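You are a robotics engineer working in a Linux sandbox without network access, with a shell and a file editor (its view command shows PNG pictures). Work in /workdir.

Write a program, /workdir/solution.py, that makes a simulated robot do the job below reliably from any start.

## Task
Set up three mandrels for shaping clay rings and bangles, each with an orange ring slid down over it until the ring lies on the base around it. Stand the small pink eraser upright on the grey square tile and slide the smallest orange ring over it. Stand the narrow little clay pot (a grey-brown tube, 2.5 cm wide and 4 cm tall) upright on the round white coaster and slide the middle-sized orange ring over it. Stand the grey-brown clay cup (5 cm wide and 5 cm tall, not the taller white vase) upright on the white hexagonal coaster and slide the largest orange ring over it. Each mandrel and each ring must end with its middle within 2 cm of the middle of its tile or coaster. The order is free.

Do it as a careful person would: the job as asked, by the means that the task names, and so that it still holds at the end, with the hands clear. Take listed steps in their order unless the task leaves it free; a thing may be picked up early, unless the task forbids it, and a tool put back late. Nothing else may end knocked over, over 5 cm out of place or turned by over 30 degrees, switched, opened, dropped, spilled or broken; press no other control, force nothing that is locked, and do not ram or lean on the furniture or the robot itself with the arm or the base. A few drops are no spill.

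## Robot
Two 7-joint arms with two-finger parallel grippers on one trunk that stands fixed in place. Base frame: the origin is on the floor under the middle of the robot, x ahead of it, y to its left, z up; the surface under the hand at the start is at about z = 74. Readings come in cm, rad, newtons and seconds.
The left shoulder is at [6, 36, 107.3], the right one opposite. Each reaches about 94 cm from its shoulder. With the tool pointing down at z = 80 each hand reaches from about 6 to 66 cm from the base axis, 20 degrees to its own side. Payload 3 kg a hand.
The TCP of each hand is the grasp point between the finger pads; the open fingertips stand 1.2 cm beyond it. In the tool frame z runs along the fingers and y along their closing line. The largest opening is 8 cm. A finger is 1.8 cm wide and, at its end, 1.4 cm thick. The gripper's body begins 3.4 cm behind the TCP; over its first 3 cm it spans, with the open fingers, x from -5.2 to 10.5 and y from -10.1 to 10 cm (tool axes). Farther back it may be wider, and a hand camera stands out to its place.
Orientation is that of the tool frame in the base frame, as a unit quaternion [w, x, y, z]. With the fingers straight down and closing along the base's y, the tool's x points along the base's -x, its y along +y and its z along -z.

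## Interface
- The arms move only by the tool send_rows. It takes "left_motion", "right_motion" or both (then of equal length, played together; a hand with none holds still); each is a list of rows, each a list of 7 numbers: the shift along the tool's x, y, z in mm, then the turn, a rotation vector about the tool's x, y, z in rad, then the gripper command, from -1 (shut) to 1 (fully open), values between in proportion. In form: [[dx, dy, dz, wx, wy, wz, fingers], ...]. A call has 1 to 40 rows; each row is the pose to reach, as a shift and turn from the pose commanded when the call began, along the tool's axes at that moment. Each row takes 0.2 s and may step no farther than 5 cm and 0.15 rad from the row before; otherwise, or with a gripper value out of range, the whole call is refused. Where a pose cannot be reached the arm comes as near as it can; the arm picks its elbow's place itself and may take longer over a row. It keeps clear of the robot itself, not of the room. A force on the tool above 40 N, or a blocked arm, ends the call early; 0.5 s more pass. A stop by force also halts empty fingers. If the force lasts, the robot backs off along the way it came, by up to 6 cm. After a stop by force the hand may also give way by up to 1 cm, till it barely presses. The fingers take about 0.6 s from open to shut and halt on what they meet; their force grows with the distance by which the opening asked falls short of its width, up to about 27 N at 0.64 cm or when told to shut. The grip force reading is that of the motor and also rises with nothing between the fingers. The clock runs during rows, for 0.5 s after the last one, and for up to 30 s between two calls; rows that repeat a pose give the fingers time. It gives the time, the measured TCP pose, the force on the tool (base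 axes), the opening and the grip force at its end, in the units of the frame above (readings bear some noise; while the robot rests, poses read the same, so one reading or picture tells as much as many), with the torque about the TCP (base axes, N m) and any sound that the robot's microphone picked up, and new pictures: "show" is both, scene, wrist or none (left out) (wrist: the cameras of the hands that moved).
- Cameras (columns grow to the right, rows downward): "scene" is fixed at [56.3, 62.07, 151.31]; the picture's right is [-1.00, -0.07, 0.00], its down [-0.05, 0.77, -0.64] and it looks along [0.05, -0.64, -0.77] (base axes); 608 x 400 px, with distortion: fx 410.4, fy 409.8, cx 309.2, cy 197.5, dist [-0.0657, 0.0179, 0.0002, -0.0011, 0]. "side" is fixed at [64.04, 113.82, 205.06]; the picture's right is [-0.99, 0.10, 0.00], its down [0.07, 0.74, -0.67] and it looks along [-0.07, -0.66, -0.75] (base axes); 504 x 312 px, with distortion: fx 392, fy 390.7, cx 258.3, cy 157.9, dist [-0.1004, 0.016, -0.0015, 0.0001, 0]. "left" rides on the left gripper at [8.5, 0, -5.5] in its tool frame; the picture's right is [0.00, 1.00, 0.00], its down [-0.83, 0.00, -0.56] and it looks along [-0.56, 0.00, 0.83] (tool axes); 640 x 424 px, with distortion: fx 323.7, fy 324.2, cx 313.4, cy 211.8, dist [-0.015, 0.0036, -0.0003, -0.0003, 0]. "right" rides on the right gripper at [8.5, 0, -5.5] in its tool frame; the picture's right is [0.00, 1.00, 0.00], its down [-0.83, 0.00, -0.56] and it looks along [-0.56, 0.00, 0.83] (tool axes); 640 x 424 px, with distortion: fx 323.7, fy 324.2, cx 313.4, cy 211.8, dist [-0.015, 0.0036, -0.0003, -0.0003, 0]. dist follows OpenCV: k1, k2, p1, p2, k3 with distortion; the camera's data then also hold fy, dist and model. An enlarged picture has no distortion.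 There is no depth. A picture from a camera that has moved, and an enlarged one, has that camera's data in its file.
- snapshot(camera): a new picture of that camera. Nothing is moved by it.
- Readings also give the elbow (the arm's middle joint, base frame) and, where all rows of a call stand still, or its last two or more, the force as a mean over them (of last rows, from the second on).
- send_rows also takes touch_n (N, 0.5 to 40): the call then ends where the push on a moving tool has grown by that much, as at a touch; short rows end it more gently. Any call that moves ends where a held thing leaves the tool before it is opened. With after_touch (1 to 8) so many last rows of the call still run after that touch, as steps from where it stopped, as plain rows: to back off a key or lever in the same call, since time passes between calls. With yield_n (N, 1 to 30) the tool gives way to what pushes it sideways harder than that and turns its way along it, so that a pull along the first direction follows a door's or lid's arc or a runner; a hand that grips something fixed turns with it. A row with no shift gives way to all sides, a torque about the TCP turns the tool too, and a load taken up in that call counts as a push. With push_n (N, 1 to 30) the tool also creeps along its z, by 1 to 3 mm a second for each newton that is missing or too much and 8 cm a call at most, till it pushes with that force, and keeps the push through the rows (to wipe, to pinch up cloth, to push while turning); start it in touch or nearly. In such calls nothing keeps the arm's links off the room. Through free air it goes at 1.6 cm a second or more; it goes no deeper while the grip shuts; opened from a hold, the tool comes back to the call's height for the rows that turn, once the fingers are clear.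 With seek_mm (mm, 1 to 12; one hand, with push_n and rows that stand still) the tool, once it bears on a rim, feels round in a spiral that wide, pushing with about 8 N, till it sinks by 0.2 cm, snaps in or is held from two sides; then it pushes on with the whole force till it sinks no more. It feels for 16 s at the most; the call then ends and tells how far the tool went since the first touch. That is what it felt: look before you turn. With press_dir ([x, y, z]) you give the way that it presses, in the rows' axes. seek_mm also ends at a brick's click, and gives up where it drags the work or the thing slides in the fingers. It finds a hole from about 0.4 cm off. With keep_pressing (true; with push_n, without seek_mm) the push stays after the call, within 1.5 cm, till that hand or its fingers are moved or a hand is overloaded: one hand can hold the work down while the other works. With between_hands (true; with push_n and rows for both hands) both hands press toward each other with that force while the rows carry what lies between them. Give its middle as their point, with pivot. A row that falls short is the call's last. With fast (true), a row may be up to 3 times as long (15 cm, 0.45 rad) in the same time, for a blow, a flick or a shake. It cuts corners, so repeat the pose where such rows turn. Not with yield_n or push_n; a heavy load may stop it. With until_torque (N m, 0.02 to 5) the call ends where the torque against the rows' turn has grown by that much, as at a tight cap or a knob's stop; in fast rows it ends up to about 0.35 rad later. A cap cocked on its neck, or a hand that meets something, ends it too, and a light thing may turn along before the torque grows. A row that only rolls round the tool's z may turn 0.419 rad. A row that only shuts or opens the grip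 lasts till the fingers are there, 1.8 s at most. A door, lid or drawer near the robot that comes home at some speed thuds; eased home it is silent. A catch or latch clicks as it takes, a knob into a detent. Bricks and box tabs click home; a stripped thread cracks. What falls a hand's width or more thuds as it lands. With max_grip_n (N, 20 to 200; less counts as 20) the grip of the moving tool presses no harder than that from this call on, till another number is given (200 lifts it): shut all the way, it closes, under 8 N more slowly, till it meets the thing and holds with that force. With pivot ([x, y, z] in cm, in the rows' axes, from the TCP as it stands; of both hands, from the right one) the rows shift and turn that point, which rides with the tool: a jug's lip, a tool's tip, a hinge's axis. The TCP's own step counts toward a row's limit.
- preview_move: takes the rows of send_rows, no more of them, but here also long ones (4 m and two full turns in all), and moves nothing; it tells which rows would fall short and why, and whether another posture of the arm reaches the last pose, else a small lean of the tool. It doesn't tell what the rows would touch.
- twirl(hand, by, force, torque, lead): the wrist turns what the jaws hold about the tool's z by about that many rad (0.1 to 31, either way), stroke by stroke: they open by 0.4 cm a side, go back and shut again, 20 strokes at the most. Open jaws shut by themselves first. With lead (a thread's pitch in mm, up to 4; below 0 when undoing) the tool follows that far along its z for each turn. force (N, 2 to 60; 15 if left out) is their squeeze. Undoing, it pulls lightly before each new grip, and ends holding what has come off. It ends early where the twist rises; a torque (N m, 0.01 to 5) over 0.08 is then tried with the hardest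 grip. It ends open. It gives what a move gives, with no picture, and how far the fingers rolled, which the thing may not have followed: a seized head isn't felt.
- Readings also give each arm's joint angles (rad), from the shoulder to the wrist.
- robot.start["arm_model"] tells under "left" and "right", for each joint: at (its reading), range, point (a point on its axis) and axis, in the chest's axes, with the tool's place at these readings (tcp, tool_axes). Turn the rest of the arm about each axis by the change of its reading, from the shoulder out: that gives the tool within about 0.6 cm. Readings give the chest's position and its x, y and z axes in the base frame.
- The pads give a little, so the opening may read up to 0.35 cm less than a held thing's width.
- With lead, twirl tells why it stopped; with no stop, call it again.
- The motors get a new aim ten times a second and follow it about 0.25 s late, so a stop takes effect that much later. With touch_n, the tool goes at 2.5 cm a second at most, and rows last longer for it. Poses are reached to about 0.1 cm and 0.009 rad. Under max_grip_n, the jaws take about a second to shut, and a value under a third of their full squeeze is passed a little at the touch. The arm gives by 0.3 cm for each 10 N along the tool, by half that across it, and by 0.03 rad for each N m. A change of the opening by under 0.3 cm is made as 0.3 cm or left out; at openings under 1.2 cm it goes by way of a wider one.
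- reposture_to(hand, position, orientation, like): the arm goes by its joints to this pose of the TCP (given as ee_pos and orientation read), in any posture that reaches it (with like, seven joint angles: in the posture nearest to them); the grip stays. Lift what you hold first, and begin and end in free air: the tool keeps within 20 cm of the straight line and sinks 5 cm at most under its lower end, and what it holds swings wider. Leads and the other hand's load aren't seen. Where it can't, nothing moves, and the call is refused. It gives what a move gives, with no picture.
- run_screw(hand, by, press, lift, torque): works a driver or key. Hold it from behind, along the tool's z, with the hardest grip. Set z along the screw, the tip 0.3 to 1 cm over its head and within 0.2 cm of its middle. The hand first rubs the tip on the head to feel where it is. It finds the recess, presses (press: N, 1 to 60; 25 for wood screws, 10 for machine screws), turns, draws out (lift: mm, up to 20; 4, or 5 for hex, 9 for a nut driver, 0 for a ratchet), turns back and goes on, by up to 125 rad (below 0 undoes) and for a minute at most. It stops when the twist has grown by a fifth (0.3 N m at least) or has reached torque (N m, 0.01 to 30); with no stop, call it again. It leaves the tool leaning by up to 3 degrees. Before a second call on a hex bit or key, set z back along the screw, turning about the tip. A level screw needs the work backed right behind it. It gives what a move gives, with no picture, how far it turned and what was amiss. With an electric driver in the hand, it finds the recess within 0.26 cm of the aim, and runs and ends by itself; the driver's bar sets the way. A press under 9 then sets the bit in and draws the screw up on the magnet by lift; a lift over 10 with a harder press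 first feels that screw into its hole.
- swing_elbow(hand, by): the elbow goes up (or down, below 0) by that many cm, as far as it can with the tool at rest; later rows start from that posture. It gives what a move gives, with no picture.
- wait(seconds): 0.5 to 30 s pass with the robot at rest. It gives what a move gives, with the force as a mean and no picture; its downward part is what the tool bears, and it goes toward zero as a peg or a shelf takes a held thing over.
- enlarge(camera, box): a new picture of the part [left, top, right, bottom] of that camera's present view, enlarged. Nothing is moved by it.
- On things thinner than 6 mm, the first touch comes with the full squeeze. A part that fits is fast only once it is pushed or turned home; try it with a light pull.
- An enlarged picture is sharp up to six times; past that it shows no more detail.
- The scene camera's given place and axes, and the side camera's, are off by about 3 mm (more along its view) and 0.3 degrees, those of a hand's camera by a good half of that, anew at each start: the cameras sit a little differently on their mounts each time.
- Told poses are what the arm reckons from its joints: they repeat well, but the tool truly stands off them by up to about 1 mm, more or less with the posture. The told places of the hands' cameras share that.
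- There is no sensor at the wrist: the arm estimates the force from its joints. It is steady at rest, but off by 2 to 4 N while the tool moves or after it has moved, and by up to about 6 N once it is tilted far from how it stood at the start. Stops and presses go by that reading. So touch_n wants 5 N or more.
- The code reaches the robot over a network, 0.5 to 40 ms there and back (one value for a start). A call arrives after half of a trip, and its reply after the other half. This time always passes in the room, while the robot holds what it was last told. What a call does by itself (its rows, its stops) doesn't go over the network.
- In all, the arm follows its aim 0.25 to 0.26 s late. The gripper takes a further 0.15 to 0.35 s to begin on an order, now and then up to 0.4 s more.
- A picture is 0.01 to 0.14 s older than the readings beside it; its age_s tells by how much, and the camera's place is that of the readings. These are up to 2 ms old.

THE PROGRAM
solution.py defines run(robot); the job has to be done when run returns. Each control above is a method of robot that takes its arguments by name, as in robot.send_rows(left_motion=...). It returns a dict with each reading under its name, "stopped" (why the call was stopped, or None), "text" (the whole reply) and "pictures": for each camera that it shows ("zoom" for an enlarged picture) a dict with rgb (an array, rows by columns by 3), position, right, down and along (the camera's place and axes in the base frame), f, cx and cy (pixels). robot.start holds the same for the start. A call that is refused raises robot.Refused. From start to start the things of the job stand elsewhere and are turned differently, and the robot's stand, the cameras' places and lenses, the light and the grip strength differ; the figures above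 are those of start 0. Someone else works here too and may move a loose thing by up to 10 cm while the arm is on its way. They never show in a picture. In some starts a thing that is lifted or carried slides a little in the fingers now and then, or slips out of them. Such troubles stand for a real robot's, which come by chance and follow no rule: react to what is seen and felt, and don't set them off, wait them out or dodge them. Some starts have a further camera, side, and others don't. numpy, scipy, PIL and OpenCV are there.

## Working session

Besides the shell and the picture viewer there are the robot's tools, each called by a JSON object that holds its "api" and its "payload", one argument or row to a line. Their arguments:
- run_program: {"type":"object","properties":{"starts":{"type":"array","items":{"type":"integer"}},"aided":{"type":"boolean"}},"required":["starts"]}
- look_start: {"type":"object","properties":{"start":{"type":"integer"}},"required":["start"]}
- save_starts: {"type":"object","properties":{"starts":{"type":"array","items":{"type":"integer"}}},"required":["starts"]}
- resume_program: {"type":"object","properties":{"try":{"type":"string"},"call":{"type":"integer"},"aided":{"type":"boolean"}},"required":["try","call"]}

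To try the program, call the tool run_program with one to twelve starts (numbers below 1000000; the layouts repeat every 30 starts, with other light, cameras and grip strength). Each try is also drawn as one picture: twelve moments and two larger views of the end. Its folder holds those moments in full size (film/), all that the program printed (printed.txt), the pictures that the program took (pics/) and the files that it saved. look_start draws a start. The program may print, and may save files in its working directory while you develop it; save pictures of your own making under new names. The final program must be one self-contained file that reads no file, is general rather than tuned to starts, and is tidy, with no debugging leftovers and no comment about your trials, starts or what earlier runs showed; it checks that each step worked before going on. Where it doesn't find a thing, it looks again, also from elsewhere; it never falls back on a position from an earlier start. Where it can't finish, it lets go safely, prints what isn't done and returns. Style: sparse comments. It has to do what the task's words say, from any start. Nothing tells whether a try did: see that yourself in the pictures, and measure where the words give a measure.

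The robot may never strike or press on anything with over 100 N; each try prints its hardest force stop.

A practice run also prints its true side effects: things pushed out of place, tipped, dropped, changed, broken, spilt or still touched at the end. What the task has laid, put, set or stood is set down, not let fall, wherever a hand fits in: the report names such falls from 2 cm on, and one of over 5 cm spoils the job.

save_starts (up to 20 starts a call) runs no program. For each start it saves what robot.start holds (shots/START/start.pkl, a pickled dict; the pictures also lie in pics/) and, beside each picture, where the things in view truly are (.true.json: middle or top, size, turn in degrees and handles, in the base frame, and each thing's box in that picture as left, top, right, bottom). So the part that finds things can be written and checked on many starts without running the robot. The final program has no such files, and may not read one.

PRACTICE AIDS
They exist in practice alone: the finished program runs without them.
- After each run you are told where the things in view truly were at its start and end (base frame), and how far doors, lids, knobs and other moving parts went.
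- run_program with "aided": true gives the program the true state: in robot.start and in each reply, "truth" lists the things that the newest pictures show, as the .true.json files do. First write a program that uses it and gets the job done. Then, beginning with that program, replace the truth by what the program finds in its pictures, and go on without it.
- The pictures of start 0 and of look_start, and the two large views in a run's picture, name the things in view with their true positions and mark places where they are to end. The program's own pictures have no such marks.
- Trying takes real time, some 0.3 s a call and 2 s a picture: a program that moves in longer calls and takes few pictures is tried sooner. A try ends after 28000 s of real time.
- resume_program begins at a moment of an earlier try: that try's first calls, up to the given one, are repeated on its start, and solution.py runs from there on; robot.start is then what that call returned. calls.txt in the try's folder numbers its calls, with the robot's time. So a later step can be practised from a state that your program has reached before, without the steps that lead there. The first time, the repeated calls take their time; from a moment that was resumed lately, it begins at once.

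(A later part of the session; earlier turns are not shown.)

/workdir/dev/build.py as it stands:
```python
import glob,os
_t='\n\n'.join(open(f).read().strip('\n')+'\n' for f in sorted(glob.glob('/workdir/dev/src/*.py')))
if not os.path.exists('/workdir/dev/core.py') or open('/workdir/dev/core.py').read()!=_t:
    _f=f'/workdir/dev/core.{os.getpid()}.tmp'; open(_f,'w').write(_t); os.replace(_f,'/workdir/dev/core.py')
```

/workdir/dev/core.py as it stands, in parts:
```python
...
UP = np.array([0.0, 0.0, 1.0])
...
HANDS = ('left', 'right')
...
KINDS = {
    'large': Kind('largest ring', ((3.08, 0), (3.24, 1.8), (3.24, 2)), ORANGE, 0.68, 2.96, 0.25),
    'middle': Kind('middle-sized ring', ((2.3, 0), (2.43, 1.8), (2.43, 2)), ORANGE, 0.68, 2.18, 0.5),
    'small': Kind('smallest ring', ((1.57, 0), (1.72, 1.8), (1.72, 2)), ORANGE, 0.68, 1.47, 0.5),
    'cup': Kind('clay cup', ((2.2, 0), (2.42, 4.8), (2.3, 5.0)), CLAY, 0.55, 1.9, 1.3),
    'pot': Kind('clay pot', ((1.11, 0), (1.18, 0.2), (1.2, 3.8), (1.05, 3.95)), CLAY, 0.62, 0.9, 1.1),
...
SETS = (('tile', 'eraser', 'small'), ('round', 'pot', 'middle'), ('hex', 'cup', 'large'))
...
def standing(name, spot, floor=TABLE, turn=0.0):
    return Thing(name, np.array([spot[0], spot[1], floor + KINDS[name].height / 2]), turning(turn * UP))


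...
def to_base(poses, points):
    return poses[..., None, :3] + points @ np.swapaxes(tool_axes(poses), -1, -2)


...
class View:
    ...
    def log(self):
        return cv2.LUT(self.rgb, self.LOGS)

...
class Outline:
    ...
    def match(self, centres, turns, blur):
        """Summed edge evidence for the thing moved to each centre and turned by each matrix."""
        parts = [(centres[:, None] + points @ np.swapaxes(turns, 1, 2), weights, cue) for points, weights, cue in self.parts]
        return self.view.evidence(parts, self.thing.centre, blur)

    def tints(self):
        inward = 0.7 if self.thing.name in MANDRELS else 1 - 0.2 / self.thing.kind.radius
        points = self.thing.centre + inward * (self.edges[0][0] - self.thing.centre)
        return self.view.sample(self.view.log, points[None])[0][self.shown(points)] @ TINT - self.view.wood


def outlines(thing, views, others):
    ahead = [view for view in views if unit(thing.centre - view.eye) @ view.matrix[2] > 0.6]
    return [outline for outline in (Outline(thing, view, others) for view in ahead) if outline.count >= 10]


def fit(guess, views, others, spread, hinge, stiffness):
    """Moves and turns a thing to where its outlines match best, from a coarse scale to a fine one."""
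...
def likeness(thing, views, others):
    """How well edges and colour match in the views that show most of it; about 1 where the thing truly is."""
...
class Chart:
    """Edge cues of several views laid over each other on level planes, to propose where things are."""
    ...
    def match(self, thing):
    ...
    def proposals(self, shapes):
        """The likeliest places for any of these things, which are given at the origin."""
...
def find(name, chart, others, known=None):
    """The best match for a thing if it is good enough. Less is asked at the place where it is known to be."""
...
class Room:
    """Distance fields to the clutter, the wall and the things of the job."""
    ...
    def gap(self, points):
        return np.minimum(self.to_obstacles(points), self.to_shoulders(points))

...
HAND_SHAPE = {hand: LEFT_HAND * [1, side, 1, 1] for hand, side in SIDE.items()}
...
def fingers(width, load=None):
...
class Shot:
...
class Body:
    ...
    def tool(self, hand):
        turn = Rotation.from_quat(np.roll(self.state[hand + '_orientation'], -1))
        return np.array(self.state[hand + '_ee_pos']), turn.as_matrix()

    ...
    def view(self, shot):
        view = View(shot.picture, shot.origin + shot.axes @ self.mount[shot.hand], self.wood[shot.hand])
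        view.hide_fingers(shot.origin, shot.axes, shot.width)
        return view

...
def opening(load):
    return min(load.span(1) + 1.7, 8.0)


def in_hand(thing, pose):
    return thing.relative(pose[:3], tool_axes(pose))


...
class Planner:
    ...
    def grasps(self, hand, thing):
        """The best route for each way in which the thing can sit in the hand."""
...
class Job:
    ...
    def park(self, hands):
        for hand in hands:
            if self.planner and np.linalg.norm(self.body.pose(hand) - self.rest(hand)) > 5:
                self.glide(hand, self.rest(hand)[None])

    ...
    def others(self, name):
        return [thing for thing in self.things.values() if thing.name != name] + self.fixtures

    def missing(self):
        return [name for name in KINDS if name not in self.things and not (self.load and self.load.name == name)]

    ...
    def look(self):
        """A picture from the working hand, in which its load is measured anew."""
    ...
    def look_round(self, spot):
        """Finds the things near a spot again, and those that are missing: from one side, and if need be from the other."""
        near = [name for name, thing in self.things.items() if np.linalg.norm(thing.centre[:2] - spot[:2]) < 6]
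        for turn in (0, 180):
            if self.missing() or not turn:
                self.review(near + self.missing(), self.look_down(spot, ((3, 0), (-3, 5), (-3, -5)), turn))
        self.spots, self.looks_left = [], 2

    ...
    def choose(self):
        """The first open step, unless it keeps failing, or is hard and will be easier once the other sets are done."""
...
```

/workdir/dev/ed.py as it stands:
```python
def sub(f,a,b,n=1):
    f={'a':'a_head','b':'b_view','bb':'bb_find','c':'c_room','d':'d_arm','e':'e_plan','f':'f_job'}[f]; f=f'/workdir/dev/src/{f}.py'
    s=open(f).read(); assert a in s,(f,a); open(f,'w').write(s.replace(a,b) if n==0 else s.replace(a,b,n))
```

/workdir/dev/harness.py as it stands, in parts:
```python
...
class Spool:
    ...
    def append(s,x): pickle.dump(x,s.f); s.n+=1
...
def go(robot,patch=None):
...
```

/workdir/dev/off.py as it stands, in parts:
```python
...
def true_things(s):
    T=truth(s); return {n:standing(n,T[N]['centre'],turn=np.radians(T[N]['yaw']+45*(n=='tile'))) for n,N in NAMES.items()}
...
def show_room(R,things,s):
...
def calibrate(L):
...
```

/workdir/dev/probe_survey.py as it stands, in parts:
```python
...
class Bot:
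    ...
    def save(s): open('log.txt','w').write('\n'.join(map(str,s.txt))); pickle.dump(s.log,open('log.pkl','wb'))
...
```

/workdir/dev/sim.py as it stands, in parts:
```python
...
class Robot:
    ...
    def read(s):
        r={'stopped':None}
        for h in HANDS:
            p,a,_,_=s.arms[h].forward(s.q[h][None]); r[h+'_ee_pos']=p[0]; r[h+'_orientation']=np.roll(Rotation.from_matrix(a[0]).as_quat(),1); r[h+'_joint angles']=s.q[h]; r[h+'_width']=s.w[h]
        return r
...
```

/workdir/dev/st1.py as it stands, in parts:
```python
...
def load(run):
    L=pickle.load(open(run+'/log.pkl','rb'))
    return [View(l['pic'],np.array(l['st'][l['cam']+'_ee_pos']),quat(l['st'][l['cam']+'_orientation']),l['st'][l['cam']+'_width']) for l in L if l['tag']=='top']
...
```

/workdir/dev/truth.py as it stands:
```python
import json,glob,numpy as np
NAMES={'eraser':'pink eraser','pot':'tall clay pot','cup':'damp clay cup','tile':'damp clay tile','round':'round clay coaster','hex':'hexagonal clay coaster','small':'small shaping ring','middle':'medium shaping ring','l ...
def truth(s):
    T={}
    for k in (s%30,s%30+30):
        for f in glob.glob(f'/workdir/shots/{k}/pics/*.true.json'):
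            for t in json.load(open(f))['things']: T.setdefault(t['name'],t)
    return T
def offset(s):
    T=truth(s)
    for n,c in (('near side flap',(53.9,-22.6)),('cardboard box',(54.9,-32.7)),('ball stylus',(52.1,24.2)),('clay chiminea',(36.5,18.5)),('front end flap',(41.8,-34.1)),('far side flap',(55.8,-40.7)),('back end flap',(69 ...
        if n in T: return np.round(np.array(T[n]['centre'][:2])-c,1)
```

```bash
cd /workdir && cat dev/harness.py | sed -n 1,130p; cat dev/off.py | head -60; cat dev/show.py
```

```text
import sys,os,re,pickle,time,traceback,importlib.util,numpy as np
sys.path.insert(0,'/workdir/dev')
from truth import NAMES,offset
class Spool:
    def __init__(s): s.f=open('spool.pkl','w+b'); s.n=0
    def append(s,x): pickle.dump(x,s.f); s.n+=1
    def all(s): s.f.seek(0); out=[pickle.load(s.f) for _ in range(s.n)]; os.remove('spool.pkl'); return out
class Rec:
    def __init__(s,robot):
        s.r=robot; s.start=robot.start; s.Refused=robot.Refused; s.st={k:v for k,v in robot.start.items() if k!='pictures'}; s.log=Spool(); s.T={}; s.n=0; s.f=open('log.txt','w'); s.tag='start'; s.job=None; s.flaps={}; s.moves=[]
        s.see(robot.start)
        for c,p in robot.start['pictures'].items():
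            if c in('left','right'): s.log.append(dict(tag='start',cam=c,pic=p,st=dict(s.st),truth=dict(s.T)))
    def say(s,*a): print(f"[{s.n} {s.st['t']:.0f}s]",*a,file=s.f,flush=True)
    def see(s,rep):
        inv={v:k for k,v in NAMES.items()}; s.fresh=set()
        for t in rep.get('truth') or []:
            if 'flap' in t['name']:
                a=t['now']
                old=s.flaps.get(t['name'])
                if old is not None and old!=a: s.say('FLAP',t['name'],old,a,s.tag,*[(h,s.st[h+'_ee_pos'],s.st[h+'_joint angles']) for h in('left','right') if abs(s.st[h+'_ee_pos'][1])<55])
                s.flaps[t['name']]=a
            if t['name'] in inv:
                n=inv[t['name']]; o=s.T.get(n); s.fresh.add(n)
                held=s.job and s.job.load and s.job.load.name==n
                if o and not held and np.linalg.norm(np.subtract(o['centre'],t['centre']))>.25 and not o.get('held'): s.say('TRUTH MOVED',n,o['centre'],'->',t['centre'],'tilt',t['tilt'],'yaw',o['yaw'],t['yaw'])
                s.T[n]=dict(t,held=bool(held))
    def __getattr__(s,name):
        f=getattr(s.r,name)
        def call(**kw):
            rep=f(**kw); s.n+=1
            s.st.update({k:v for k,v in rep.items() if k not in('pictures','truth','arm_model')})
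            s.moves.append((s.n,name,s.tag,{k:v for k,v in s.st.items() if k.startswith(('left_','right_'))},kw))
            if name=='send_rows' and kw.get('show'): s.see(rep)
            if name=='snapshot':
                s.see(rep); c=kw['camera']; j=s.job
                s.log.append(dict(tag=s.tag,n=s.n,cam=c,pic=rep['pictures'][c],st={k:v for k,v in s.st.items() if k not in('arm_model','text','truth')},truth=dict(s.T),fresh=set(s.fresh),
                    mount=j and j.body.mount[c].copy(),wood=j and j.body.wood[c],load=j and j.load and vars(j.load).copy(),things=j and {k:vars(v).copy() for k,v in j.things.items()}))
            extra=[l for l in rep.get('text','').split('\n') if ': [' not in l and not re.match(r'(t|left_\w+|right_\w+|truth|pictures?|stops so far):',l)] if name!='snapshot' else []
            extra=[l for l in extra if not l.startswith('hardest press of base')]
            if name=='reposture_to': kw={}
            if extra and s.tag=='put' and 'touch_n' in kw and 'changed by as' in extra[0]: s.say('   touch',*re.findall(r'row \d+|[\d.]+ N',extra[0]),len(kw[s.job.hand+'_motion']))
            elif extra: s.say(name,s.tag,{k:v for k,v in kw.items() if 'motion' not in k},' | '.join(extra)[:260])
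            return rep
        return call
def fmt(x):
    if isinstance(x,np.ndarray): return str(np.round(x,2).tolist())
    if isinstance(x,float): return f'{x:.2f}'
    if isinstance(x,(tuple,list)): return '('+', '.join(fmt(y) for y in x[:5])+')'
    n=type(x).__name__
    if n=='Thing': return f'{x.name}@{fmt(x.centre)}'+('' if x.axis[2]>.9999 else f' ax{fmt(x.axis)}')
    if n=='Route': return f'{x.hand} {fmt(x.poses[0])} aside {np.linalg.norm(x.poses[2,:2]-x.poses[0,:2]):.0f} cost {x.cost:.1f}'
    if n=='Goal': return f'goal({x.base},{x.mandrel},{fmt(x.spot)})'+('' if x.axes[2,2]>.9 else ' LAY')
    if n=='View': return 'view'
    return str(x)
def trace(rec,owner,name,tag=False,show=True):
    if not hasattr(owner,name): return
    f=getattr(owner,name)
    def g(*a,**k):
        old=rec.tag; args=[x for x in a if type(x).__name__ not in('Job','Planner','Body')]
        if tag: rec.tag=name; rec.say('>',name,*map(fmt,args))
        try: r=f(*a,**k)
        finally: rec.tag=old
        if show and not tag: rec.say('  ',name,*map(fmt,args[:1]),'->',fmt(r))
        return r
    setattr(owner,name,g)
def go(robot,patch=None):
    spec=importlib.util.spec_from_file_location('core','/workdir/dev/core.py'); core=importlib.util.module_from_spec(spec); sys.modules['core']=core; spec.loader.exec_module(core)
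    rec=Rec(robot); rec.seed=int(re.findall(r'start(\d+)',os.getcwd())[0])
    init=core.Job.__init__
    def init2(self,r): init(self,r); rec.job=self
    core.Job.__init__=init2
    core.print=lambda *a:(rec.say('PRINT',*a),print(*a))
    def err(th,fresh=True):
        t=rec.T.get(th.name)
        if not t: return ''
        return f" ERR {fmt(th.centre-t['centre'])} tilt {np.degrees(np.arccos(min(th.axis[2],1))):.0f}/{t['tilt']}"+(f" dir {np.degrees(np.arctan2(th.axis[1],th.axis[0])):.0f}/{t['yaw']}" if t['tilt']>30 else '')+('' if th.name in rec.fresh else ' stale')
    find=core.find
    def find2(name,chart,others,known=None):
        r=find(name,chart,others,known); rec.say('   find',name,len(chart.views),fmt(r),(f'like {core.likeness(r,chart.views,others):.2f}'+err(r)) if r else ('MISS '+(f'like {core.likeness(known,chart.views,others):.2f}'+err(known) if known else '')))
        return r
    core.find=find2
    sight=core.Job.sight
    def sight2(self,name,views):
        r=sight(self,name,views)
        if len(views)>1: rec.say('   refine',name,'like 1',err(self.things[name]))
        return r
    core.Job.sight=sight2
    look=core.Job.look
    def look2(self):
        v=look(self)
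        if self.load: rec.say('   load',fmt(self.load.centre),f'up {core.upright_tilt(self.load.axis):.0f} w {self.body.width(self.hand)} like {core.likeness(v.screens[0],[v],self.others(None)):.2f}',err(v.screens[0]))
        return v
    core.Job.look=look2
    if patch: patch(core,rec)
    for n in('survey','pick','put','look_round','inspect','leave'): trace(rec,core.Job,n,True)
    trace(rec,core.Planner,'outlook'); trace(rec,core.Job,'unwind',True)
    try: core.run(rec); rec.say('END mem',__import__('resource').getrusage(0).ru_maxrss>>10)
    except Exception as e: rec.say('CRASH',traceback.format_exc()); print('CRASH',repr(e))
    finally: pickle.dump(rec.log.all(),open('log.pkl','wb')); pickle.dump(rec.moves,open('moves.pkl','wb'))
import sys,os,pickle,time; sys.path.insert(0,'/workdir/dev')
import build
from core import *
import core
from truth import truth,offset,NAMES
from base import quat
np.set_printoptions(precision=2,suppress=True,linewidth=200)
def mkview(l):
    st=l['st'];h=l['cam']
    return View(l['pic'],l['pic']['position'],0).hide_fingers(np.array(st[h+'_ee_pos']),quat(st[h+'_orientation']),st[h+'_width'])
def true_things(s):
    T=truth(s); return {n:standing(n,T[N]['centre'],turn=np.radians(T[N]['yaw']+45*(n=='tile'))) for n,N in NAMES.items()}
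def stereo_of(V,key):
    f=f'/workdir/dev/cache/{key}.pkl'
    if os.path.exists(f):
        S=Stereo.__new__(Stereo); S.views=V; S.heights=[h.astype(np.float32) for h in pickle.load(open(f,'rb'))]
    else:
        S=Stereo(V); pickle.dump([h.astype(np.float32) for h in S.heights],open(f,'wb'))
    return S
def show_room(R,things,s):
    solid=R.clutter==0
    H=np.where(solid.any(-1),(60-solid[...,::-1].argmax(-1))*.5,0)
    im=cv2.applyColorMap(np.clip(H*12+20,0,255).astype(np.uint8),cv2.COLORMAP_TURBO); im[H==0]=0; im[(H==0)&R.bare]=70
    im=cv2.resize(im,None,fx=3,fy=3,interpolation=cv2.INTER_NEAREST)
    px=lambda p:(int((p[1]-R.corner[1])*6+1),int((p[0]-R.corner[0])*6+1))
    for t in things.values(): cv2.circle(im,px(t.centre),int(t.kind.radius*6),(255,255,255),1)
    o=offset(s); a=np.array([.994,.11]);b=np.array([-.11,.994]);p=np.array([54.1,-26.1])+o
    cv2.polylines(im,[np.array([px(p+a*i*12+b*j*6.7) for i,j in((-1,0),(-1,1),(1,1),(1,0))])],True,(0,0,0),1)
    cv2.putText(im,str(s),(5,20),0,.7,(255,255,255),2); return im
import glob
def truth_things(l):
    out={}
    for n,t in l['truth'].items():
        th=Thing(n,np.array(t['centre'],float),turning(np.radians(t['yaw']+{'tile':45,'hex':HEX0}.get(n,0))*UP))
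        if not t.get('held') and t['tilt']<3:
            th.centre[2]=(74 if th.foot<74.4 else 74.7)+th.kind.height/2
        out[n]=th
    return out
HEX0=0
_logs={}
def log_of(run):
    L=pickle.load(open(run+'/log.pkl','rb'))
    for l in L:
        st=l['st']; h=l['cam']
        if h in HANDS:
            o,a=np.array(st[h+'_ee_pos']),quat(st[h+'_orientation']); l['tool']=(o,a)
            m=[k for k in L if k['cam']==h][0]; mo,ma=np.array(m['st'][h+'_ee_pos']),quat(m['st'][h+'_orientation'])
            l['view']=View(l['pic'],o+a@((m['pic']['position']-mo)@ma),0); l['view'].hide_fingers(o,a,st[h+'_width'])
    return [l for l in L if 'view' in l]
def draw(thing,view,others=(),size=200,col=(0,255,0)):
    o=Outline(thing,view,list(others)); c=view.project(thing.centre); r=max(np.ptp(view.project(np.vstack([thing.circle(*s) for s in thing.kind.profile])),axis=0).max()*.7,14); k=size/2/r
    im=cv2.warpAffine(view.rgb[...,::-1],np.array([[k,0,size/2-k*c[0]],[0,k,size/2-k*c[1]]]),(size,size),flags=cv2.INTER_CUBIC)
    im=np.clip(im*(120/max(im.mean(),1)),0,255).astype(np.uint8)
    for p,w,cue in o.parts:
        for q in (view.project(p+thing.centre)-c)*k+size/2: cv2.circle(im,(int(q[0]),int(q[1])),1,col,-1)
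    return im
def sheet(ims,f,n=9):
    ims=list(ims)
    while len(ims)%n: ims.append(ims[0]*0)
    cv2.imwrite(f,np.vstack([np.hstack(ims[i:i+n]) for i in range(0,len(ims),n)]))
from off import *
run=sys.argv[1]; L=pickle.load(open(f'runs/{run}/log.pkl','rb')); ims=[]
for n in map(int,sys.argv[2:]):
    l=min((l for l in L if 'n' in l),key=lambda l:abs(l['n']-n)); v=mkview(l); im=v.rgb.copy(); st=l['st']; h=l['cam']; o=np.array(st[h+'_ee_pos']); R=quat(st[h+'_orientation']); v.eye=o+R@l['mount']
    ths=[Thing(**t) for t in l['things'].values()]+([Thing(**l['load']).carried(o,R)] if l['load'] else [])
    for t in ths:
        if unit(t.centre-v.eye)@v.matrix[2]>.5:
            for p,w,c in edges(t,v.eye,v.project,0):
                for x in v.project(p): cv2.circle(im,tuple(map(int,x)),1,(0,255,0),-1)
    cv2.putText(im,str(l['n']),(5,20),0,.7,(255,255,255),2); ims.append(im)
ims+=[0*ims[0]]*(len(ims)%2)
cv2.imwrite('dev/m1.png',np.vstack([np.hstack(ims[i:i+2]) for i in range(0,len(ims),2)])[...,::-1])
```

```bash
cd /workdir && cat > dev/spotcrop.py <<'EOF'
"""spotcrop.py RUN x y z first last [half] : crops of the run's pictures round a point"""
import sys,glob,json
import numpy as np, cv2
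from PIL import Image, ImageDraw
run=sys.argv[1]; p=np.array(list(map(float,sys.argv[2:5]))); a,b=int(sys.argv[5]),int(sys.argv[6]); half=int(sys.argv[7]) if len(sys.argv)>7 else 50
tiles=[]
for f in sorted(glob.glob(f'/workdir/runs/{run}/pics/*.json')):
    n=int(f.split('/')[-1][:3])
    if not a<=n<=b: continue
    d=json.load(open(f)); im=Image.open(f[:-5]+'.png').convert('RGB')
    v=np.array([d['right'],d['down'],d['along']])@(p-d['position'])
    if v[2]<=0: continue
    u,w=d['cx']+d['f']*v[0]/v[2],d['cy']+d['f']*v[1]/v[2]
    if not(0<u<im.size[0] and 0<w<im.size[1]): continue
    c=im.crop((int(u-half),int(w-half),int(u+half),int(w+half))).resize((200,200),Image.LANCZOS)
    ImageDraw.Draw(c).text((2,2),f.split('/')[-1][:-5],fill=(255,255,0)); tiles.append(c)
C=7; out=Image.new('RGB',(200*C,200*((len(tiles)+C-1)//C)))
for i,t in enumerate(tiles): out.paste(t,(200*(i%C),200*(i//C)))
out.save(sys.argv[8] if len(sys.argv)>8 else '/workdir/dev/m1.png'); print(len(tiles))
EOF
python3 dev/spotcrop.py 041_start1014 21.6 -17.8 75.2 0 48 40 dev/m1.png; python3 dev/spotcrop.py 041_start1017 29.7 -26.3 75.2 0 48 40 dev/m2.png; python3 -c "
from PIL import Image
a,b=Image.open('/workdir/dev/m1.png'),Image.open('/workdir/dev/m2.png')
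o=Image.new('RGB',(1400,a.size[1]+b.size[1]));o.paste(a,(0,0));o.paste(b,(0,a.size[1]));o.save('/workdir/dev/m3.png')"; for r in 1014 1017; do grep -c . runs/041_start$r/calls.txt; awk '{printf "%s ", substr($4,1,2)}' runs/041_start$r/calls.txt | cut -c1-330; echo; done
```

```text
6
8
190
se sn sn se sn sn se sn sn se sn sn se sn sn se sn sn se se se se se se sn sn se sn sn se re sn sn se se se se se se re se sn sn se sn sn se re sn sn se re sn sn se sn sn se sn sn se se se re se se se sn sn se re sn sn se re sn sn se re se se se se se se se se se sn se sn se se sn se se se se sn se sn se se sn se se sn se se se 

176
se sn sn se sn sn se sn sn se sn sn se sn sn se sn sn se se se se se se sn sn se sn sn se re re sn sn se se se se se se se re sn sn se re sn sn se sn sn se sn sn se sn sn se sn sn se se se se se se sn sn se sn sn se re sn sn se se se se se se se se sn se sn se se sn se se se sn se sn se se sn se se sn se se sn se sn se se sn se 
```

View /workdir/dev/m3.png

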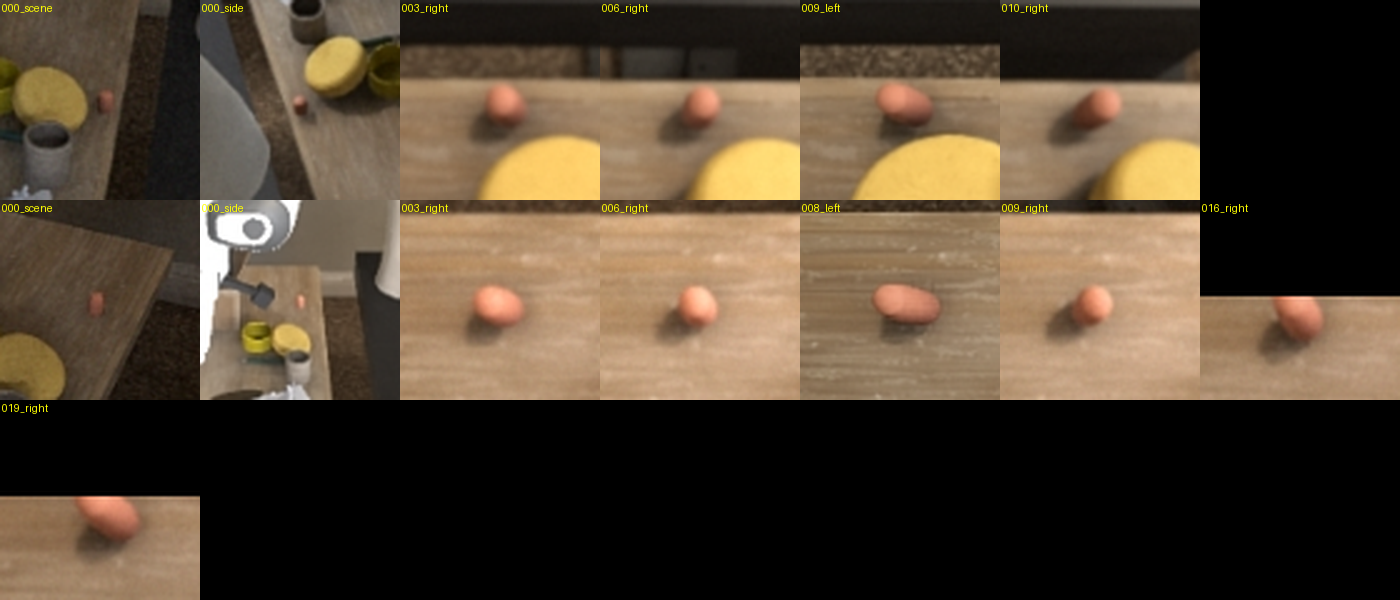

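{"api": "save_starts", "payload": {
  "starts": [1014,1017,1019]
}}

```text
shots/1014: start.pkl, pics/000_scene.true.json, pics/000_right.true.json, pics/000_left.true.json, pics/000_side.true.json
shots/1017: start.pkl, pics/000_scene.true.json, pics/000_right.true.json, pics/000_left.true.json, pics/000_side.true.json
shots/1019: start.pkl, pics/000_scene.true.json, pics/000_right.true.json, pics/000_left.true.json, pics/000_side.true.json
```

```bash
cd /workdir && cat runs/041_start1014/pics/003_right.json; echo; cat dev/sim2.py | head -120; cat dev/simsome.sh; cat dev/simall.sh
```

```text
{"position": [32.24, -9.07, 113.25], "right": [-0.0004, 1.0, 0.0011], "down": [1.0, 0.0003, 0.0018], "along": [0.0018, 0.0011, -1.0], "f": 323.7, "cx": 313.4, "cy": 211.8, "fy": 324.2, "dist": [-0.015, 0.0036, -0.0003, -0.0003, 0], "model": "radial", "age_s": 0.025}
from sim import *
J=sim(int(sys.argv[1])); R=J.body.robot
for i,(h,sl,j,q3,Q) in enumerate(R.rec):
    if sl<.1 or q3>1.3:
        for q in Q[::4]:
            p,a,_,_=R.arms[h].forward(q[None]); print(i,h,p[0].round(),round(np.degrees(np.arctan2(-a[0,0,1],a[0,1,1]))),round(upright_tilt(a[0,2])),q)
        if i>28+int(sys.argv[2]): break
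cd /workdir; python3 dev/build.py; (python3 dev/sim.py $1 > /tmp/a.txt 2>&1 & python3 dev/sim.py $2 > /tmp/b.txt 2>&1; wait); cat /tmp/a.txt /tmp/b.txt | sed 's/  */ /g' | cut -c1-170
cd /workdir; python3 dev/build.py; (python3 dev/sim.py $(seq ${1:-0} 2 ${2:-29}) > /tmp/a.txt 2>&1 & python3 dev/sim.py $(seq $((${1:-0}+1)) 2 ${2:-29}) > /tmp/b.txt 2>&1; wait); cat /tmp/a.txt /tmp/b.txt | cut -c1-170
```

```bash
cd /workdir && cat > dev/replay.py <<'EOF'
"""Rebuilds the first survey of a run from its pictures."""
from off import *
import json,glob
from PIL import Image
class Stub:
    def __init__(s,start): s.start=start
def run_shots(run):
    s=int(run.split('start')[-1]); start=pickle.load(open(f'/workdir/shots/{s}/start.pkl','rb')); J=Job(Stub(start)); B=J.body
    rel={}
    for h in HANDS:
        p=start['pictures'][h]; rel[h]=np.array([p['right'],p['down'],p['along']])@B.tool(h)[1]
    shots={}
    for f in sorted(glob.glob(f'/workdir/runs/{run}/pics/*.json')):
        n=int(f.split('/')[-1][:3]); h=f.split('_')[-1][:-5]
        if n==0 or h not in HANDS: continue
        d=json.load(open(f)); d['rgb']=np.array(Image.open(f[:-5]+'.png').convert('RGB')); d['position']=np.array(d['position'])
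        ax=np.array([d['right'],d['down'],d['along']]).T@rel[h]
        shots[n]=Shot(h,d,d['position']-ax@B.mount[h],ax,8.0)
    return J,shots
def survey(run,k=0):
    J,shots=run_shots(run); first=list(shots.values())[18*k:18*k+18]
    def sweep():
        for h in HANDS: J.body.calibrate([s for s in first if s.hand==h])
        return [J.body.view(s) for s in first]
    J.sweep=sweep; keep={}
    review=J.review
    def rev(names,chart): keep['chart']=chart; review(names,chart)
    J.review=rev; J.survey(); J.review=review
    return J,keep['chart'],shots
if __name__=='__main__':
    for run in sys.argv[1:]:
        J,chart,_=survey(run); print(run,'edge',J.edge,'missing',J.missing())
        T=true_things(int(run.split('start')[-1]))
        for n in J.missing():
            o=J.others(n); t=T[n]; print(n,t.centre,'like',likeness(t,chart.views,o),[(x.count,round(x.match(t.centre[None],np.eye(3)[None],.04)[0]/x.count,2),np.median(x.tints(),0)) for x in outlines(t,chart.views,o)])
            m=chart.match(standing(n,(0,0))); i=np.rint((t.centre[:2]-chart.corner)/chart.CELL).astype(int); print('chart',chart.corner,i,m[max(i[0]-3,0):i[0]+4,i[1]-3:i[1]+4].max(),m.max())
            print([ (p.centre.round(1).tolist()) for p in chart.proposals([standing(n,(0,0))])])
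            f=fit(t,chart.views,o,[.3,.3,.1,0],UP,(.03,.03,1,.09)); print('fit',f.centre,likeness(f,chart.views,o))
EOF
cd dev && python3 replay.py 041_start1014 041_start1017
```

```text
041_start1014 edge 64.8 missing ['eraser']
eraser [ 21.6 -17.8  75.2] like 0.6108855327374465 [(np.int64(48), np.float64(0.33), array([ 0.32, -0.1 , -0.02])), (np.int64(48), np.float64(0.39), array([ 0.31, -0.11, -0.01])), (np.int64(48), np.float64(0.39), array([ 0.34, -0.13, -0.04])), (np.int64(48), np.float64(0.46), array([ 0.29, -0.12, -0.03]))]
chart [ 17.8 -60. ] [ 25 281] 0.8184369 0.8184369
[[21.8, -17.7, 75.2], [50.5, 49.0, 75.2], [27.6, 40.8, 75.2], [43.9, 45.1, 75.2], [19.7, 30.6, 75.2], [19.9, 12.5, 75.2], [50.6, 45.6, 75.2], [42.1, 41.4, 75.2]]
fit [ 21.55 -17.75  75.18] 0.6584189526193595
041_start1017 edge 70.0 missing ['eraser']
eraser [ 29.7 -26.3  75.2] like 0.7192916595024607 [(np.int64(48), np.float64(0.51), array([ 0.25, -0.01,  0.03])), (np.int64(48), np.float64(0.43), array([ 0.22, -0.02,  0.04])), (np.int64(48), np.float64(0.56), array([ 0.3 , -0.08, -0.01])), (np.int64(48), np.float64(0.31), array([ 0.24, -0.04,  0.03])), (np.int64(22), np.float64(0.34), array([ 0.34, -0.09, -0.04])), (np.int64(25), np.float64(0.35), array([ 0.32, -0.06, -0.03])), (np.int64(24), np.float64(0.41), array([ 0.31, -0.07, -0.04]))]
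chart [ 23. -60.] [ 45 225] 0.6862051 0.74241143
[[55.6, 54.3, 75.2], [30.4, -26.6, 75.2], [41.6, 49.6, 75.2], [48.8, 50.2, 75.2], [32.6, 46.2, 75.2], [46.7, 46.3, 75.2], [55.7, 50.7, 75.2], [31.0, 43.2, 75.2]]
fit [ 29.72 -26.37  75.14] 0.7495217733079648
```

```bash
cd /workdir && python3 - <<'EOF'
import glob,re,collections,numpy as np
D=collections.defaultdict(list); miss=[]
for f in glob.glob('runs/02[5-9]_*/log.txt')+glob.glob('runs/03[0-6]_*/log.txt'):
    for l in open(f):
        m=re.match(r'\[(\d+) \S+\]\s+find (\w+) 18 (.*)',l)
        if m and int(m[1])<45:
            k=re.search(r'like ([\d.]+)',m[3])
            if k and 'MISS' not in l: D[m[2]].append((float(k[1]),f.split('/')[1]))
            else: miss.append((f.split('/')[1],m[2]))
for n,v in D.items():
    v.sort(); a=np.array([x[0] for x in v]); print(n,len(v),np.percentile(a,[0,5,50]).round(2),v[:3])
print(miss)
EOF
python3 - <<'EOF'
import json,glob,re
import numpy as np
run='/workdir/runs/041_start1019'
L=open(run+'/calls.txt').read().splitlines()
pics=[]
for f in sorted(glob.glob(run+'/pics/*.json')):
    n=int(f.split('/')[-1][:3]); d=json.load(open(f))
    if n>0: pics.append((n,f.split('_')[-1][:-5],np.round(d['position'],1).tolist(),np.round(d['along'],2).tolist()))
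it=iter(pics); out=[]
for l in L:
    m=re.match(r'(\d+) ([\d.]+) s (\w+)',l)
    n=int(m[1])
    if m[3]=='snapshot':
        p=next(it)
        if n>=128: out.append(f'| {n} {p[0]} {p[1]} {p[2]} {p[3]}\n')
    elif n>=128: out.append(f'{n}:{m[2]}{m[3][0]} ')
print(''.join(out)[:1500])
EOF
python3 dev/spotcrop.py 041_start1019 39.6 -29.8 76.4 140 400 110
```

```text
large 48 [0.94 0.94 1.  ] [(0.94, '028_start502'), (0.94, '028_start518'), (0.94, '032_start536')]
middle 48 [0.94 0.94 1.03] [(0.94, '033_start536'), (0.94, '034_start536'), (0.94, '036_start590')]
small 48 [0.97 0.98 1.05] [(0.97, '032_start531'), (0.98, '032_start536'), (0.98, '033_start531')]
cup 48 [0.95 1.01 1.08] [(0.95, '032_start402'), (0.98, '036_start584'), (1.01, '026_start402')]
pot 48 [1.1  1.11 1.22] [(1.1, '028_start515'), (1.1, '036_start584'), (1.11, '035_start575')]
eraser 46 [0.76 0.84 0.95] [(0.76, '035_start574'), (0.83, '036_start589'), (0.84, '028_start518')]
hex 48 [0.95 0.97 1.08] [(0.95, '032_start536'), (0.96, '033_start536'), (0.97, '028_start502')]
round 48 [0.94 0.97 1.07] [(0.94, '036_start590'), (0.95, '032_start536'), (0.97, '033_start536')]
tile 48 [0.88 0.93 1.05] [(0.88, '026_start400'), (0.91, '032_start536'), (0.93, '028_start518')]
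[('032_start544', 'eraser'), ('034_start564', 'eraser')]
128:188.6s 129:190.9s 130:192.6s | 131 154 left [47.4, 5.1, 89.4] [0.3, -0.24, -0.92]
132:195.1s | 133 156 left [47.4, 5.1, 85.9] [0.3, -0.25, -0.92]
134:196.2s 135:197.9s | 136 159 left [47.5, 5.0, 84.8] [0.3, -0.25, -0.92]
137:199.6s 138:201.3s | 139 163 left [47.4, 5.1, 89.4] [0.3, -0.25, -0.92]
140:204.4s 141:205.8s | 142 166 left [59.0, 22.6, 86.9] [0.64, -0.24, -0.73]
143:208.3s | 144 168 left [59.0, 22.6, 82.9] [0.65, -0.23, -0.73]
145:210.8s 146:212.3s | 147 172 left [58.9, 22.6, 80.0] [0.64, -0.23, -0.73]
148:213.3s 149:215.7s 150:217.2s 151:218.7s | 152 177 left [45.6, 6.4, 88.3] [0.52, -0.44, -0.73]
153:221.3s | 154 179 left [45.8, 6.6, 85.1] [0.52, -0.44, -0.73]
155:222.4s 156:226.5s | 157 183 left [45.7, 6.4, 80.6] [0.53, -0.44, -0.73]
158:227.8s 159:229.9s | 160 186 left [45.8, 6.5, 88.3] [0.52, -0.44, -0.73]
161:233.1s 162:234.6s 163:235.9s | 164 191 left [26.7, -19.0, 89.1] [0.23, -0.65, -0.72]
165:238.6s | 166 193 left [26.7, -19.0, 85.2] [0.23, -0.65, -0.73]
167:241.1s 168:242.7s | 169 196 left [26.6, -19.1, 82.2] [0.24, -0.64, -0.73]
170:243.8s 171:246.6s 172:247.6w 173:249.8s 174:251.6s 175:253.4s 176:255.2s 177:256.6r 178:258.3s 179:260.1s 180:261.7s 181:263.2s | 182 211 right [34.1, -24.0, 105.2] [0.21, -0.0, -0.98]
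183:264.9s | 184 213 right [28.0, -19.1, 105.1] [0.21, -0.0, -0.98]
185:266.6s | 186 215 right [28.1, -29.0, 105.2] [0.21, 0.0, -0.98]
187:274.8s 188:276.6s | 189 219 right [51.7, -10.4, 98.2] [0.21, -0.0, -0.98]
190:282.8s | 191 221 right [4
6
```

View /workdir/dev/m1.png

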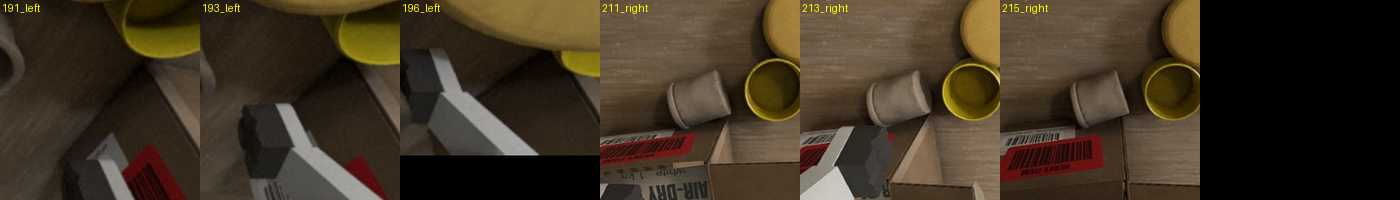

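```bash
cd /workdir && python3 - <<'EOF'
import sys
sys.path.insert(0,'dev')
from ed import sub
sub('bb', "def find(name, chart, others, known=None):", "def find(name, chart, others, known=None, enough=0.75):")
sub('bb', "else (0.03, 0.75, -0.1 * (not guess.upright))", "else (0.03, enough, -0.1 * (not guess.upright))")
sub('bb', "def measure_load(", '''def leads(name, chart, others):
    """A few poorer matches, which deserve a closer look."""
    found = []
    while len(found) < 3 and (thing := find(name, chart, others + found, enough=0.45)):
        found.append(thing)
    return found


def measure_load(''')
sub('f', '''        """Maps the whole bench and finds the things on it."""
        self.park(HANDS)
        self.surveys += 1
''', '''        """Maps the whole bench and finds the things on it, from close by where the match is doubtful."""
        def map_room():
            self.planner = Planner(Room(self.edge, stereo, points, carton, self.things.values()), self.body, self.things, self.failed)

        self.park(HANDS)
        self.surveys += 1
''')
sub('f', '''        self.review(KINDS, Chart(views, (self.edge - 23, 0), (24, 60)))
        for view in views:
            view.cue_maps.clear()
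        self.planner = Planner(Room(self.edge, stereo, points, carton, self.things.values()), self.body, self.things, self.failed)
        self.looks_left -= 1
''', '''        chart = Chart(views, (self.edge - 23, 0), (24, 60))
        self.review(KINDS, chart)
        doubtful = [lead for name in self.missing() for lead in leads(name, chart, self.others(name))]
        for view in views:
            view.cue_maps.clear()
        map_room()
        self.looks_left -= 1
        for lead in doubtful:
            if lead.name in self.missing():
                self.look_round(lead.centre)
                map_room()
''')
sub('f', '''        self.spots, self.looks_left = [], 2

    def sight''', '''
    def sight''')
sub('f', '''            self.look_round(self.spots.pop())
''', '''            self.look_round(self.spots.pop())
            self.spots, self.looks_left = [], 2
''')
sub('f', '''def find2''','''def find2''') if 0 else None
EOF
sed -i 's/def find2(name,chart,others,known=None):/def find2(name,chart,others,known=None,**kw):/; s/r=find(name,chart,others,known); rec.say(.   find.,name,/r=find(name,chart,others,known,**kw); rec.say("   lead" if kw else "   find",name,/' dev/harness.py
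sed -i 's/    J.sweep=sweep; keep={}/    J.sweep=sweep; keep={}; J.look_round=lambda spot:print("LEAD",spot)/' dev/replay.py
cat > dev/t_1019.py <<'EOF'
from replay import *
J,chart,shots=survey('041_start1019')
V=[J.body.view(shots[n]) for n in (211,213,215)]
J.things.pop('cup'); J.review(['cup'],Chart(V,(37,-24),15)); print(J.things.get('cup'))
del chart
P=J.planner
pickle.dump((J.things,P.room,J.fixtures),open('/workdir/dev/cache/p1019.pkl','wb'))
th=J.things['cup']
for h in HANDS:
    for r in sorted(P.grasps(h,th),key=lambda r:r.cost)[:5]: print(h,r.poses[0],r.cost)
cv2.imwrite('/workdir/dev/m1.png',show_room(P.room,J.things,1019))
EOF
cd dev && time python3 replay.py 041_start1014 041_start1017 | grep -v "^eraser\|^chart\|^\[\[\|^fit"; python3 t_1019.py
```

```text
LEAD [ 21.54 -17.75  75.2 ]
041_start1014 edge 64.8 missing ['eraser']
LEAD [ 29.73 -26.37  75.2 ]
041_start1017 edge 70.0 missing ['eraser']
Thing(name='cup', centre=array([ 39.59, -29.74,  76.48]), axes=array([[ 0.01,  0.96,  0.29],
       [-0.02,  0.29, -0.96],
       [-1.  , -0.  ,  0.02]]))
left [ 39.42 -29.79  78.46  16.88 -31.  ] 114.04810819703356
left [ 39.48 -29.77  78.49  16.88 -20.  ] 135.87838627901823
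left [  39.45  -29.78   78.48 -163.12   24.  ] 137.87646843709138
left [  39.37  -29.8    78.42 -163.12   42.  ] 271.98073333838727
left [ 39.38 -29.8   78.44  16.88 -38.  ] 373.8105937302707
right [ 39.91 -30.8   76.71 106.88  57.  ] 878.8480708401095
right [ 39.92 -30.82  76.74 106.88  50.  ] 2495.47091167915
right [ 39.7  -29.7   78.49 196.88 -20.  ] 3050.8598375427136
right [ 39.93 -30.85  76.78 106.88  42.  ] 3436.297427120731
right [ 39.73 -29.7   78.48  16.88  24.  ] 3530.3089996818935
real	1m47.691s
user	1m51.823s
sys	0m1.688s
```

```bash
cd /workdir/dev && cat > t_1019b.py <<'EOF'
from replay import *
J,shots=run_shots('041_start1019')
things,room,fix=pickle.load(open('/workdir/dev/cache/p1019.pkl','rb'))
for b,m,r in SETS[:2]:
    if b=='tile': things[b]=replace(things[b],centre=np.array([57.5,-10.4,74.35]))
    for n in (m,r): things[n]=standing(n,things[b].centre,74.7)
J.things.update(things); J.fixtures=fix
P=J.planner=Planner(room,J.body,J.things,[]); th=things['cup']
for r in sorted(P.grasps('left',th),key=lambda r:r.cost)[:3]:
    load=in_hand(th,r.poses[0]); print(r.poses,r.cost)
    for nm,S in(('fing',fingers(opening(load))),('load',fingers(opening(load),load)[32:]),('hand',HAND_SHAPE['left'])):
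        p=to_base(r.poses,S[:,:3]); g=room.gap(p)-S[:,3]; print(nm,g.min(1),(g<0).sum(1),p[np.arange(4),g.argmin(1)].round(1).tolist())
for lim in (120,300):
    Planner.TOO_RISKY=lim; p=J.choose(); print(lim,p and (p.cost,p.grasp.poses[0],p.goal))
EOF
python3 t_1019b.py
```

```text
[[ 39.42 -29.79  78.46  16.88 -31.  ]
 [ 39.42 -29.79  78.96  16.88 -31.  ]
 [ 36.55 -30.66  80.01  16.88 -31.  ]
 [ 36.55 -30.66  85.46  16.88 -31.  ]] 114.04810819703356
fing [-0.3  -0.3   1.83  2.34] [4 2 0 0] [[38.1, -25.5, 77.4], [38.1, -25.5, 77.9], [36.2, -26.1, 79.6], [38.8, -34.7, 85.0]]
load [0.11 0.11 1.59 1.94] [0 0 0 0] [[42.2, -31.3, 75.9], [42.2, -31.3, 76.4], [38.0, -27.9, 77.3], [39.3, -32.1, 84.2]]
hand [-0.37 -0.46  0.89 -0.11] [4 6 0 1] [[40.5, -30.5, 86.3], [40.5, -30.5, 86.8], [23.7, -34.5, 102.3], [38.3, -31.2, 92.0]]
[[ 39.48 -29.77  78.49  16.88 -20.  ]
 [ 39.48 -29.77  78.99  16.88 -20.  ]
 [ 34.21 -31.37  80.92  16.88 -20.  ]
 [ 34.21 -31.37  85.49  16.88 -20.  ]] 135.87838627901823
fing [-0.3  -0.3   3.32  4.38] [4 2 0 0] [[37.9, -25.5, 77.4], [37.9, -25.5, 77.9], [33.7, -26.8, 80.3], [35.4, -37.0, 88.5]]
load [0.11 0.11 2.94 4.17] [0 0 0 0] [[42.2, -31.3, 75.9], [42.2, -31.3, 76.4], [35.6, -28.7, 78.2], [36.9, -32.8, 84.2]]
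hand [-0.83 -0.8   2.39  0.88] [14 18  0  0] [[34.9, -31.2, 91.6], [34.9, -31.2, 92.1], [36.2, -31.8, 89.9], [37.2, -31.5, 91.6]]
[[  39.45  -29.78   78.48 -163.12   24.  ]
 [  39.45  -29.78   78.98 -163.12   24.  ]
 [  34.19  -31.38   80.91 -163.12   24.  ]
 [  34.19  -31.38   85.48 -163.12   24.  ]] 137.87646843709138
fing [-0.3  -0.3   3.35  4.58] [4 2 0 0] [[38.0, -25.5, 77.4], [38.0, -25.5, 77.9], [33.8, -26.8, 80.3], [35.6, -36.9, 87.6]]
load [0.11 0.11 2.94 4.17] [0 0 0 0] [[42.2, -31.3, 75.9], [42.2, -31.3, 76.4], [35.6, -28.7, 78.2], [36.9, -32.8, 84.2]]
hand [-0.5 -0.5 -0.5  1.2] [5 7 8 0] [[40.6, -29.4, 88.1], [40.6, -29.4, 88.6], [40.2, -28.7, 89.6], [40.2, -28.7, 94.2]]
120 None
300 (np.float64(128.3553782839658), array([ 39.42, -29.79,  78.46,  16.88, -31.  ]), Goal(base=None, mandrel=None, spot=array([46.5, -9.5]), axes=array([[-0.  , -0.71, -0.71],
       [ 0.  , -0.71,  0.71],
       [-1.  ,  0.  ,  0.  ]])))
```

```bash
cd /workdir && python3 - <<'EOF'
import sys
sys.path.insert(0,'dev')
from ed import sub
sub('e', "14.0, 120.0, 200.0", "14.0, 240.0, 200.0")
EOF
python3 dev/build.py; cat dev/wrapper.py; cat dev/inject.py; cat > solution.py <<'EOF'
import sys
sys.path.insert(0, '/workdir/dev')
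import harness
def patch(core, rec):
    edge = core.far_edge
    core.far_edge = lambda views, rough=None: 70.0 if rough is None else edge(views, rough)
def run(robot):
    robot.start['pictures'] = {h: robot.snapshot(camera=h)['pictures'][h] for h in ('left', 'right')}
    harness.go(robot, patch)
EOF
```

```text
import sys; sys.path.insert(0,'/workdir/dev')
import harness
def run(robot): harness.go(robot)
import numpy as np
def drops(counts,high=1.5):
    def patch(core,rec):
        rng=np.random.default_rng(rec.seed); left=dict(counts); deliver=core.Job.deliver
        def deliver2(J,goal):
            n=J.load.name
            if not(goal and goal.base and left.get(n)): return deliver(J,goal)
            left[n]-=1; P=J.planner; h=J.hand; a=J.body.pose(h)[:2]; b=goal.point(J.things)[:2]; up=core.upright_tilt(J.load.axis); best=None
            for k in range(40):
                u=rng.uniform(); spot=a*u+b*(1-u)+rng.normal(0,2+k/5,2)
                if not J.edge-36<spot[0]<J.edge-8: continue
                tilts=[t for t in (up+48,up-48,up+60,up-60) if -42<t<60] if n in core.MANDRELS else [up+rng.uniform(-15,15)]
                if not tilts: tilts=[0.]
                t=tilts[rng.integers(len(tilts))]; g=core.Goal(spot=spot); P.clear_of(); lows,_=P.low_poses(J.load,g,P.yaws(h),t)
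                r=core.cheapest(P.routes(h,core.shifted(lows,high*core.UP),J.load,1.,3.))
                if r.cost<9: break
            rec.say('INJECT',n,spot.round(1),round(t-up))
            J.travel(h,r.poses[::-1]); J.go({h:r.poses[2::-1]},1.5); J.body.grip(h,8.); J.go({h:r.poses[1:]},1.5); J.body.grip(h,0.); J.aimed=None
            raise core.Trouble('injected',J.body.pose(h))
        core.Job.deliver=deliver2
    return patch
```

{"api": "resume_program", "payload": {
  "try": "runs/041_start1019",
  "call": 195,
  "aided": true
}}

```text
start 1019: the program ran to its end; ended at 783 s after 291 calls; force stops 0; side effects: none; picture: runs/043_start1019/film.png
truly, at the start (base frame, cm): pink eraser middle [64.4, -16.5, 75.2], turned 11.0 degrees; damp clay tile middle [57.2, -17.7, 74.3], turned -55.0 degrees; small shaping ring middle [66.0, 10.0, 75.0], turned -90.0 degrees; tall clay pot middle [37.2, 9.0, 76.1], turned -90.0 degrees; round clay coaster middle [53.0, 0.5, 74.3], turned -90.0 degrees; medium shaping ring middle [67.8, 19.5, 75.0], turned 95.0 degrees; damp clay cup middle [29.9, -27.8, 76.5], turned 42.0 degrees; hexagonal clay coaster middle [63.0, 0.0, 74.3], turned -90.0 degrees; large shaping ring middle [64.0, 27.0, 75.0], turned -90.0 degrees; near side flap middle [53.9, -22.6, 87.1], turned to 78.0 degrees (shut -90.0, open 78.0); back end flap middle [69.2, -31.1, 88.3], turned to 48.0 degrees (shut -90.0, open 48.0); packing paper middle [63.7, -34.2, 81.2], its own corners [[63.0, -28.4, 74.4], [61.1, -37.9, 74.4], [61.1, -38.0, 85.9], [63.5, -28.2, 86.8]], 11% lying open; far side flap middle [55.8, -40.7, 89.4], turned to 26.0 degrees (shut -90.0, open 26.0); ball stylus middle [52.1, 24.2, 74.5],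 turned -61.0 degrees; rubber stamp middle [55.5, 44.5, 77.7], turned -80.0 degrees; cardboard box middle [54.9, -32.7, 80.2], turned -84.0 degrees
truly, at the end (base frame, cm): pink eraser middle [57.6, -10.2, 75.9], turned -39.0 degrees; damp clay tile middle [57.5, -10.4, 74.3], turned -56.0 degrees; small shaping ring middle [57.7, -10.4, 75.7], turned -130.0 degrees; tall clay pot middle [53.0, 0.5, 76.7], turned -99.0 degrees; round clay coaster middle [53.0, 0.5, 74.3], turned -90.0 degrees; medium shaping ring middle [53.0, 0.4, 75.7], turned 75.0 degrees; damp clay cup middle [63.0, 0.2, 77.2], turned 78.0 degrees; hexagonal clay coaster middle [63.0, 0.0, 74.3], turned -90.0 degrees; large shaping ring middle [63.0, 0.2, 75.7], turned -160.0 degrees; far side flap middle [55.8, -40.7, 89.4], turned to 26.0 degrees (shut -90.0, open 26.0); brush jar middle [63.3, 67.6, 81.5], turned -90.0 degrees; wooden modelling spatula middle [46.5, 63.3, 74.2], turned 0.0 degrees; front end flap middle [41.8, -34.1, 89.2], turned to 20.8 degrees (shut -90.0, open 22.0); care card middle [46.5, 54.0, 74.0], its own corners [[39.9, 50.6, 74.0], [52.6, 49.8, 74.0], [53.1, 57.3, 74.0], [40.4, 58.2, 74.0]], 100% lying open; ink pad middle [58.4, 55.5, 74.7], turned -90.0 degrees; rubber stamp middle [55.5, 44.5, 77.7], turned -80.0 degrees
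truly, parts that move: near side flap turns from -90 (shut) to 78 (open) degrees: 78 at the start, 78 to 78 on the way, 78 at the end; back end flap turns from -90 (shut) to 48 (open) degrees: 48 at the start, 48 to 48 on the way, 48 at the end; far side flap turns from -90 (shut) to 26 (open) degrees: 26 at the start, 26 to 26 on the way, 26 at the end; front end flap turns from -90 (shut) to 22 (open) degrees: 22 at the start, 20.8 to 22 on the way, 20.8 at the end; ink pad lid turns from 0 (shut) to 180 (open) degrees: 180 at the start, 180 to 180 on the way, 180 at the end
Trying again: the left arm fell short.
Not done: the pink eraser on the square tile with the smallest ring round it.
```

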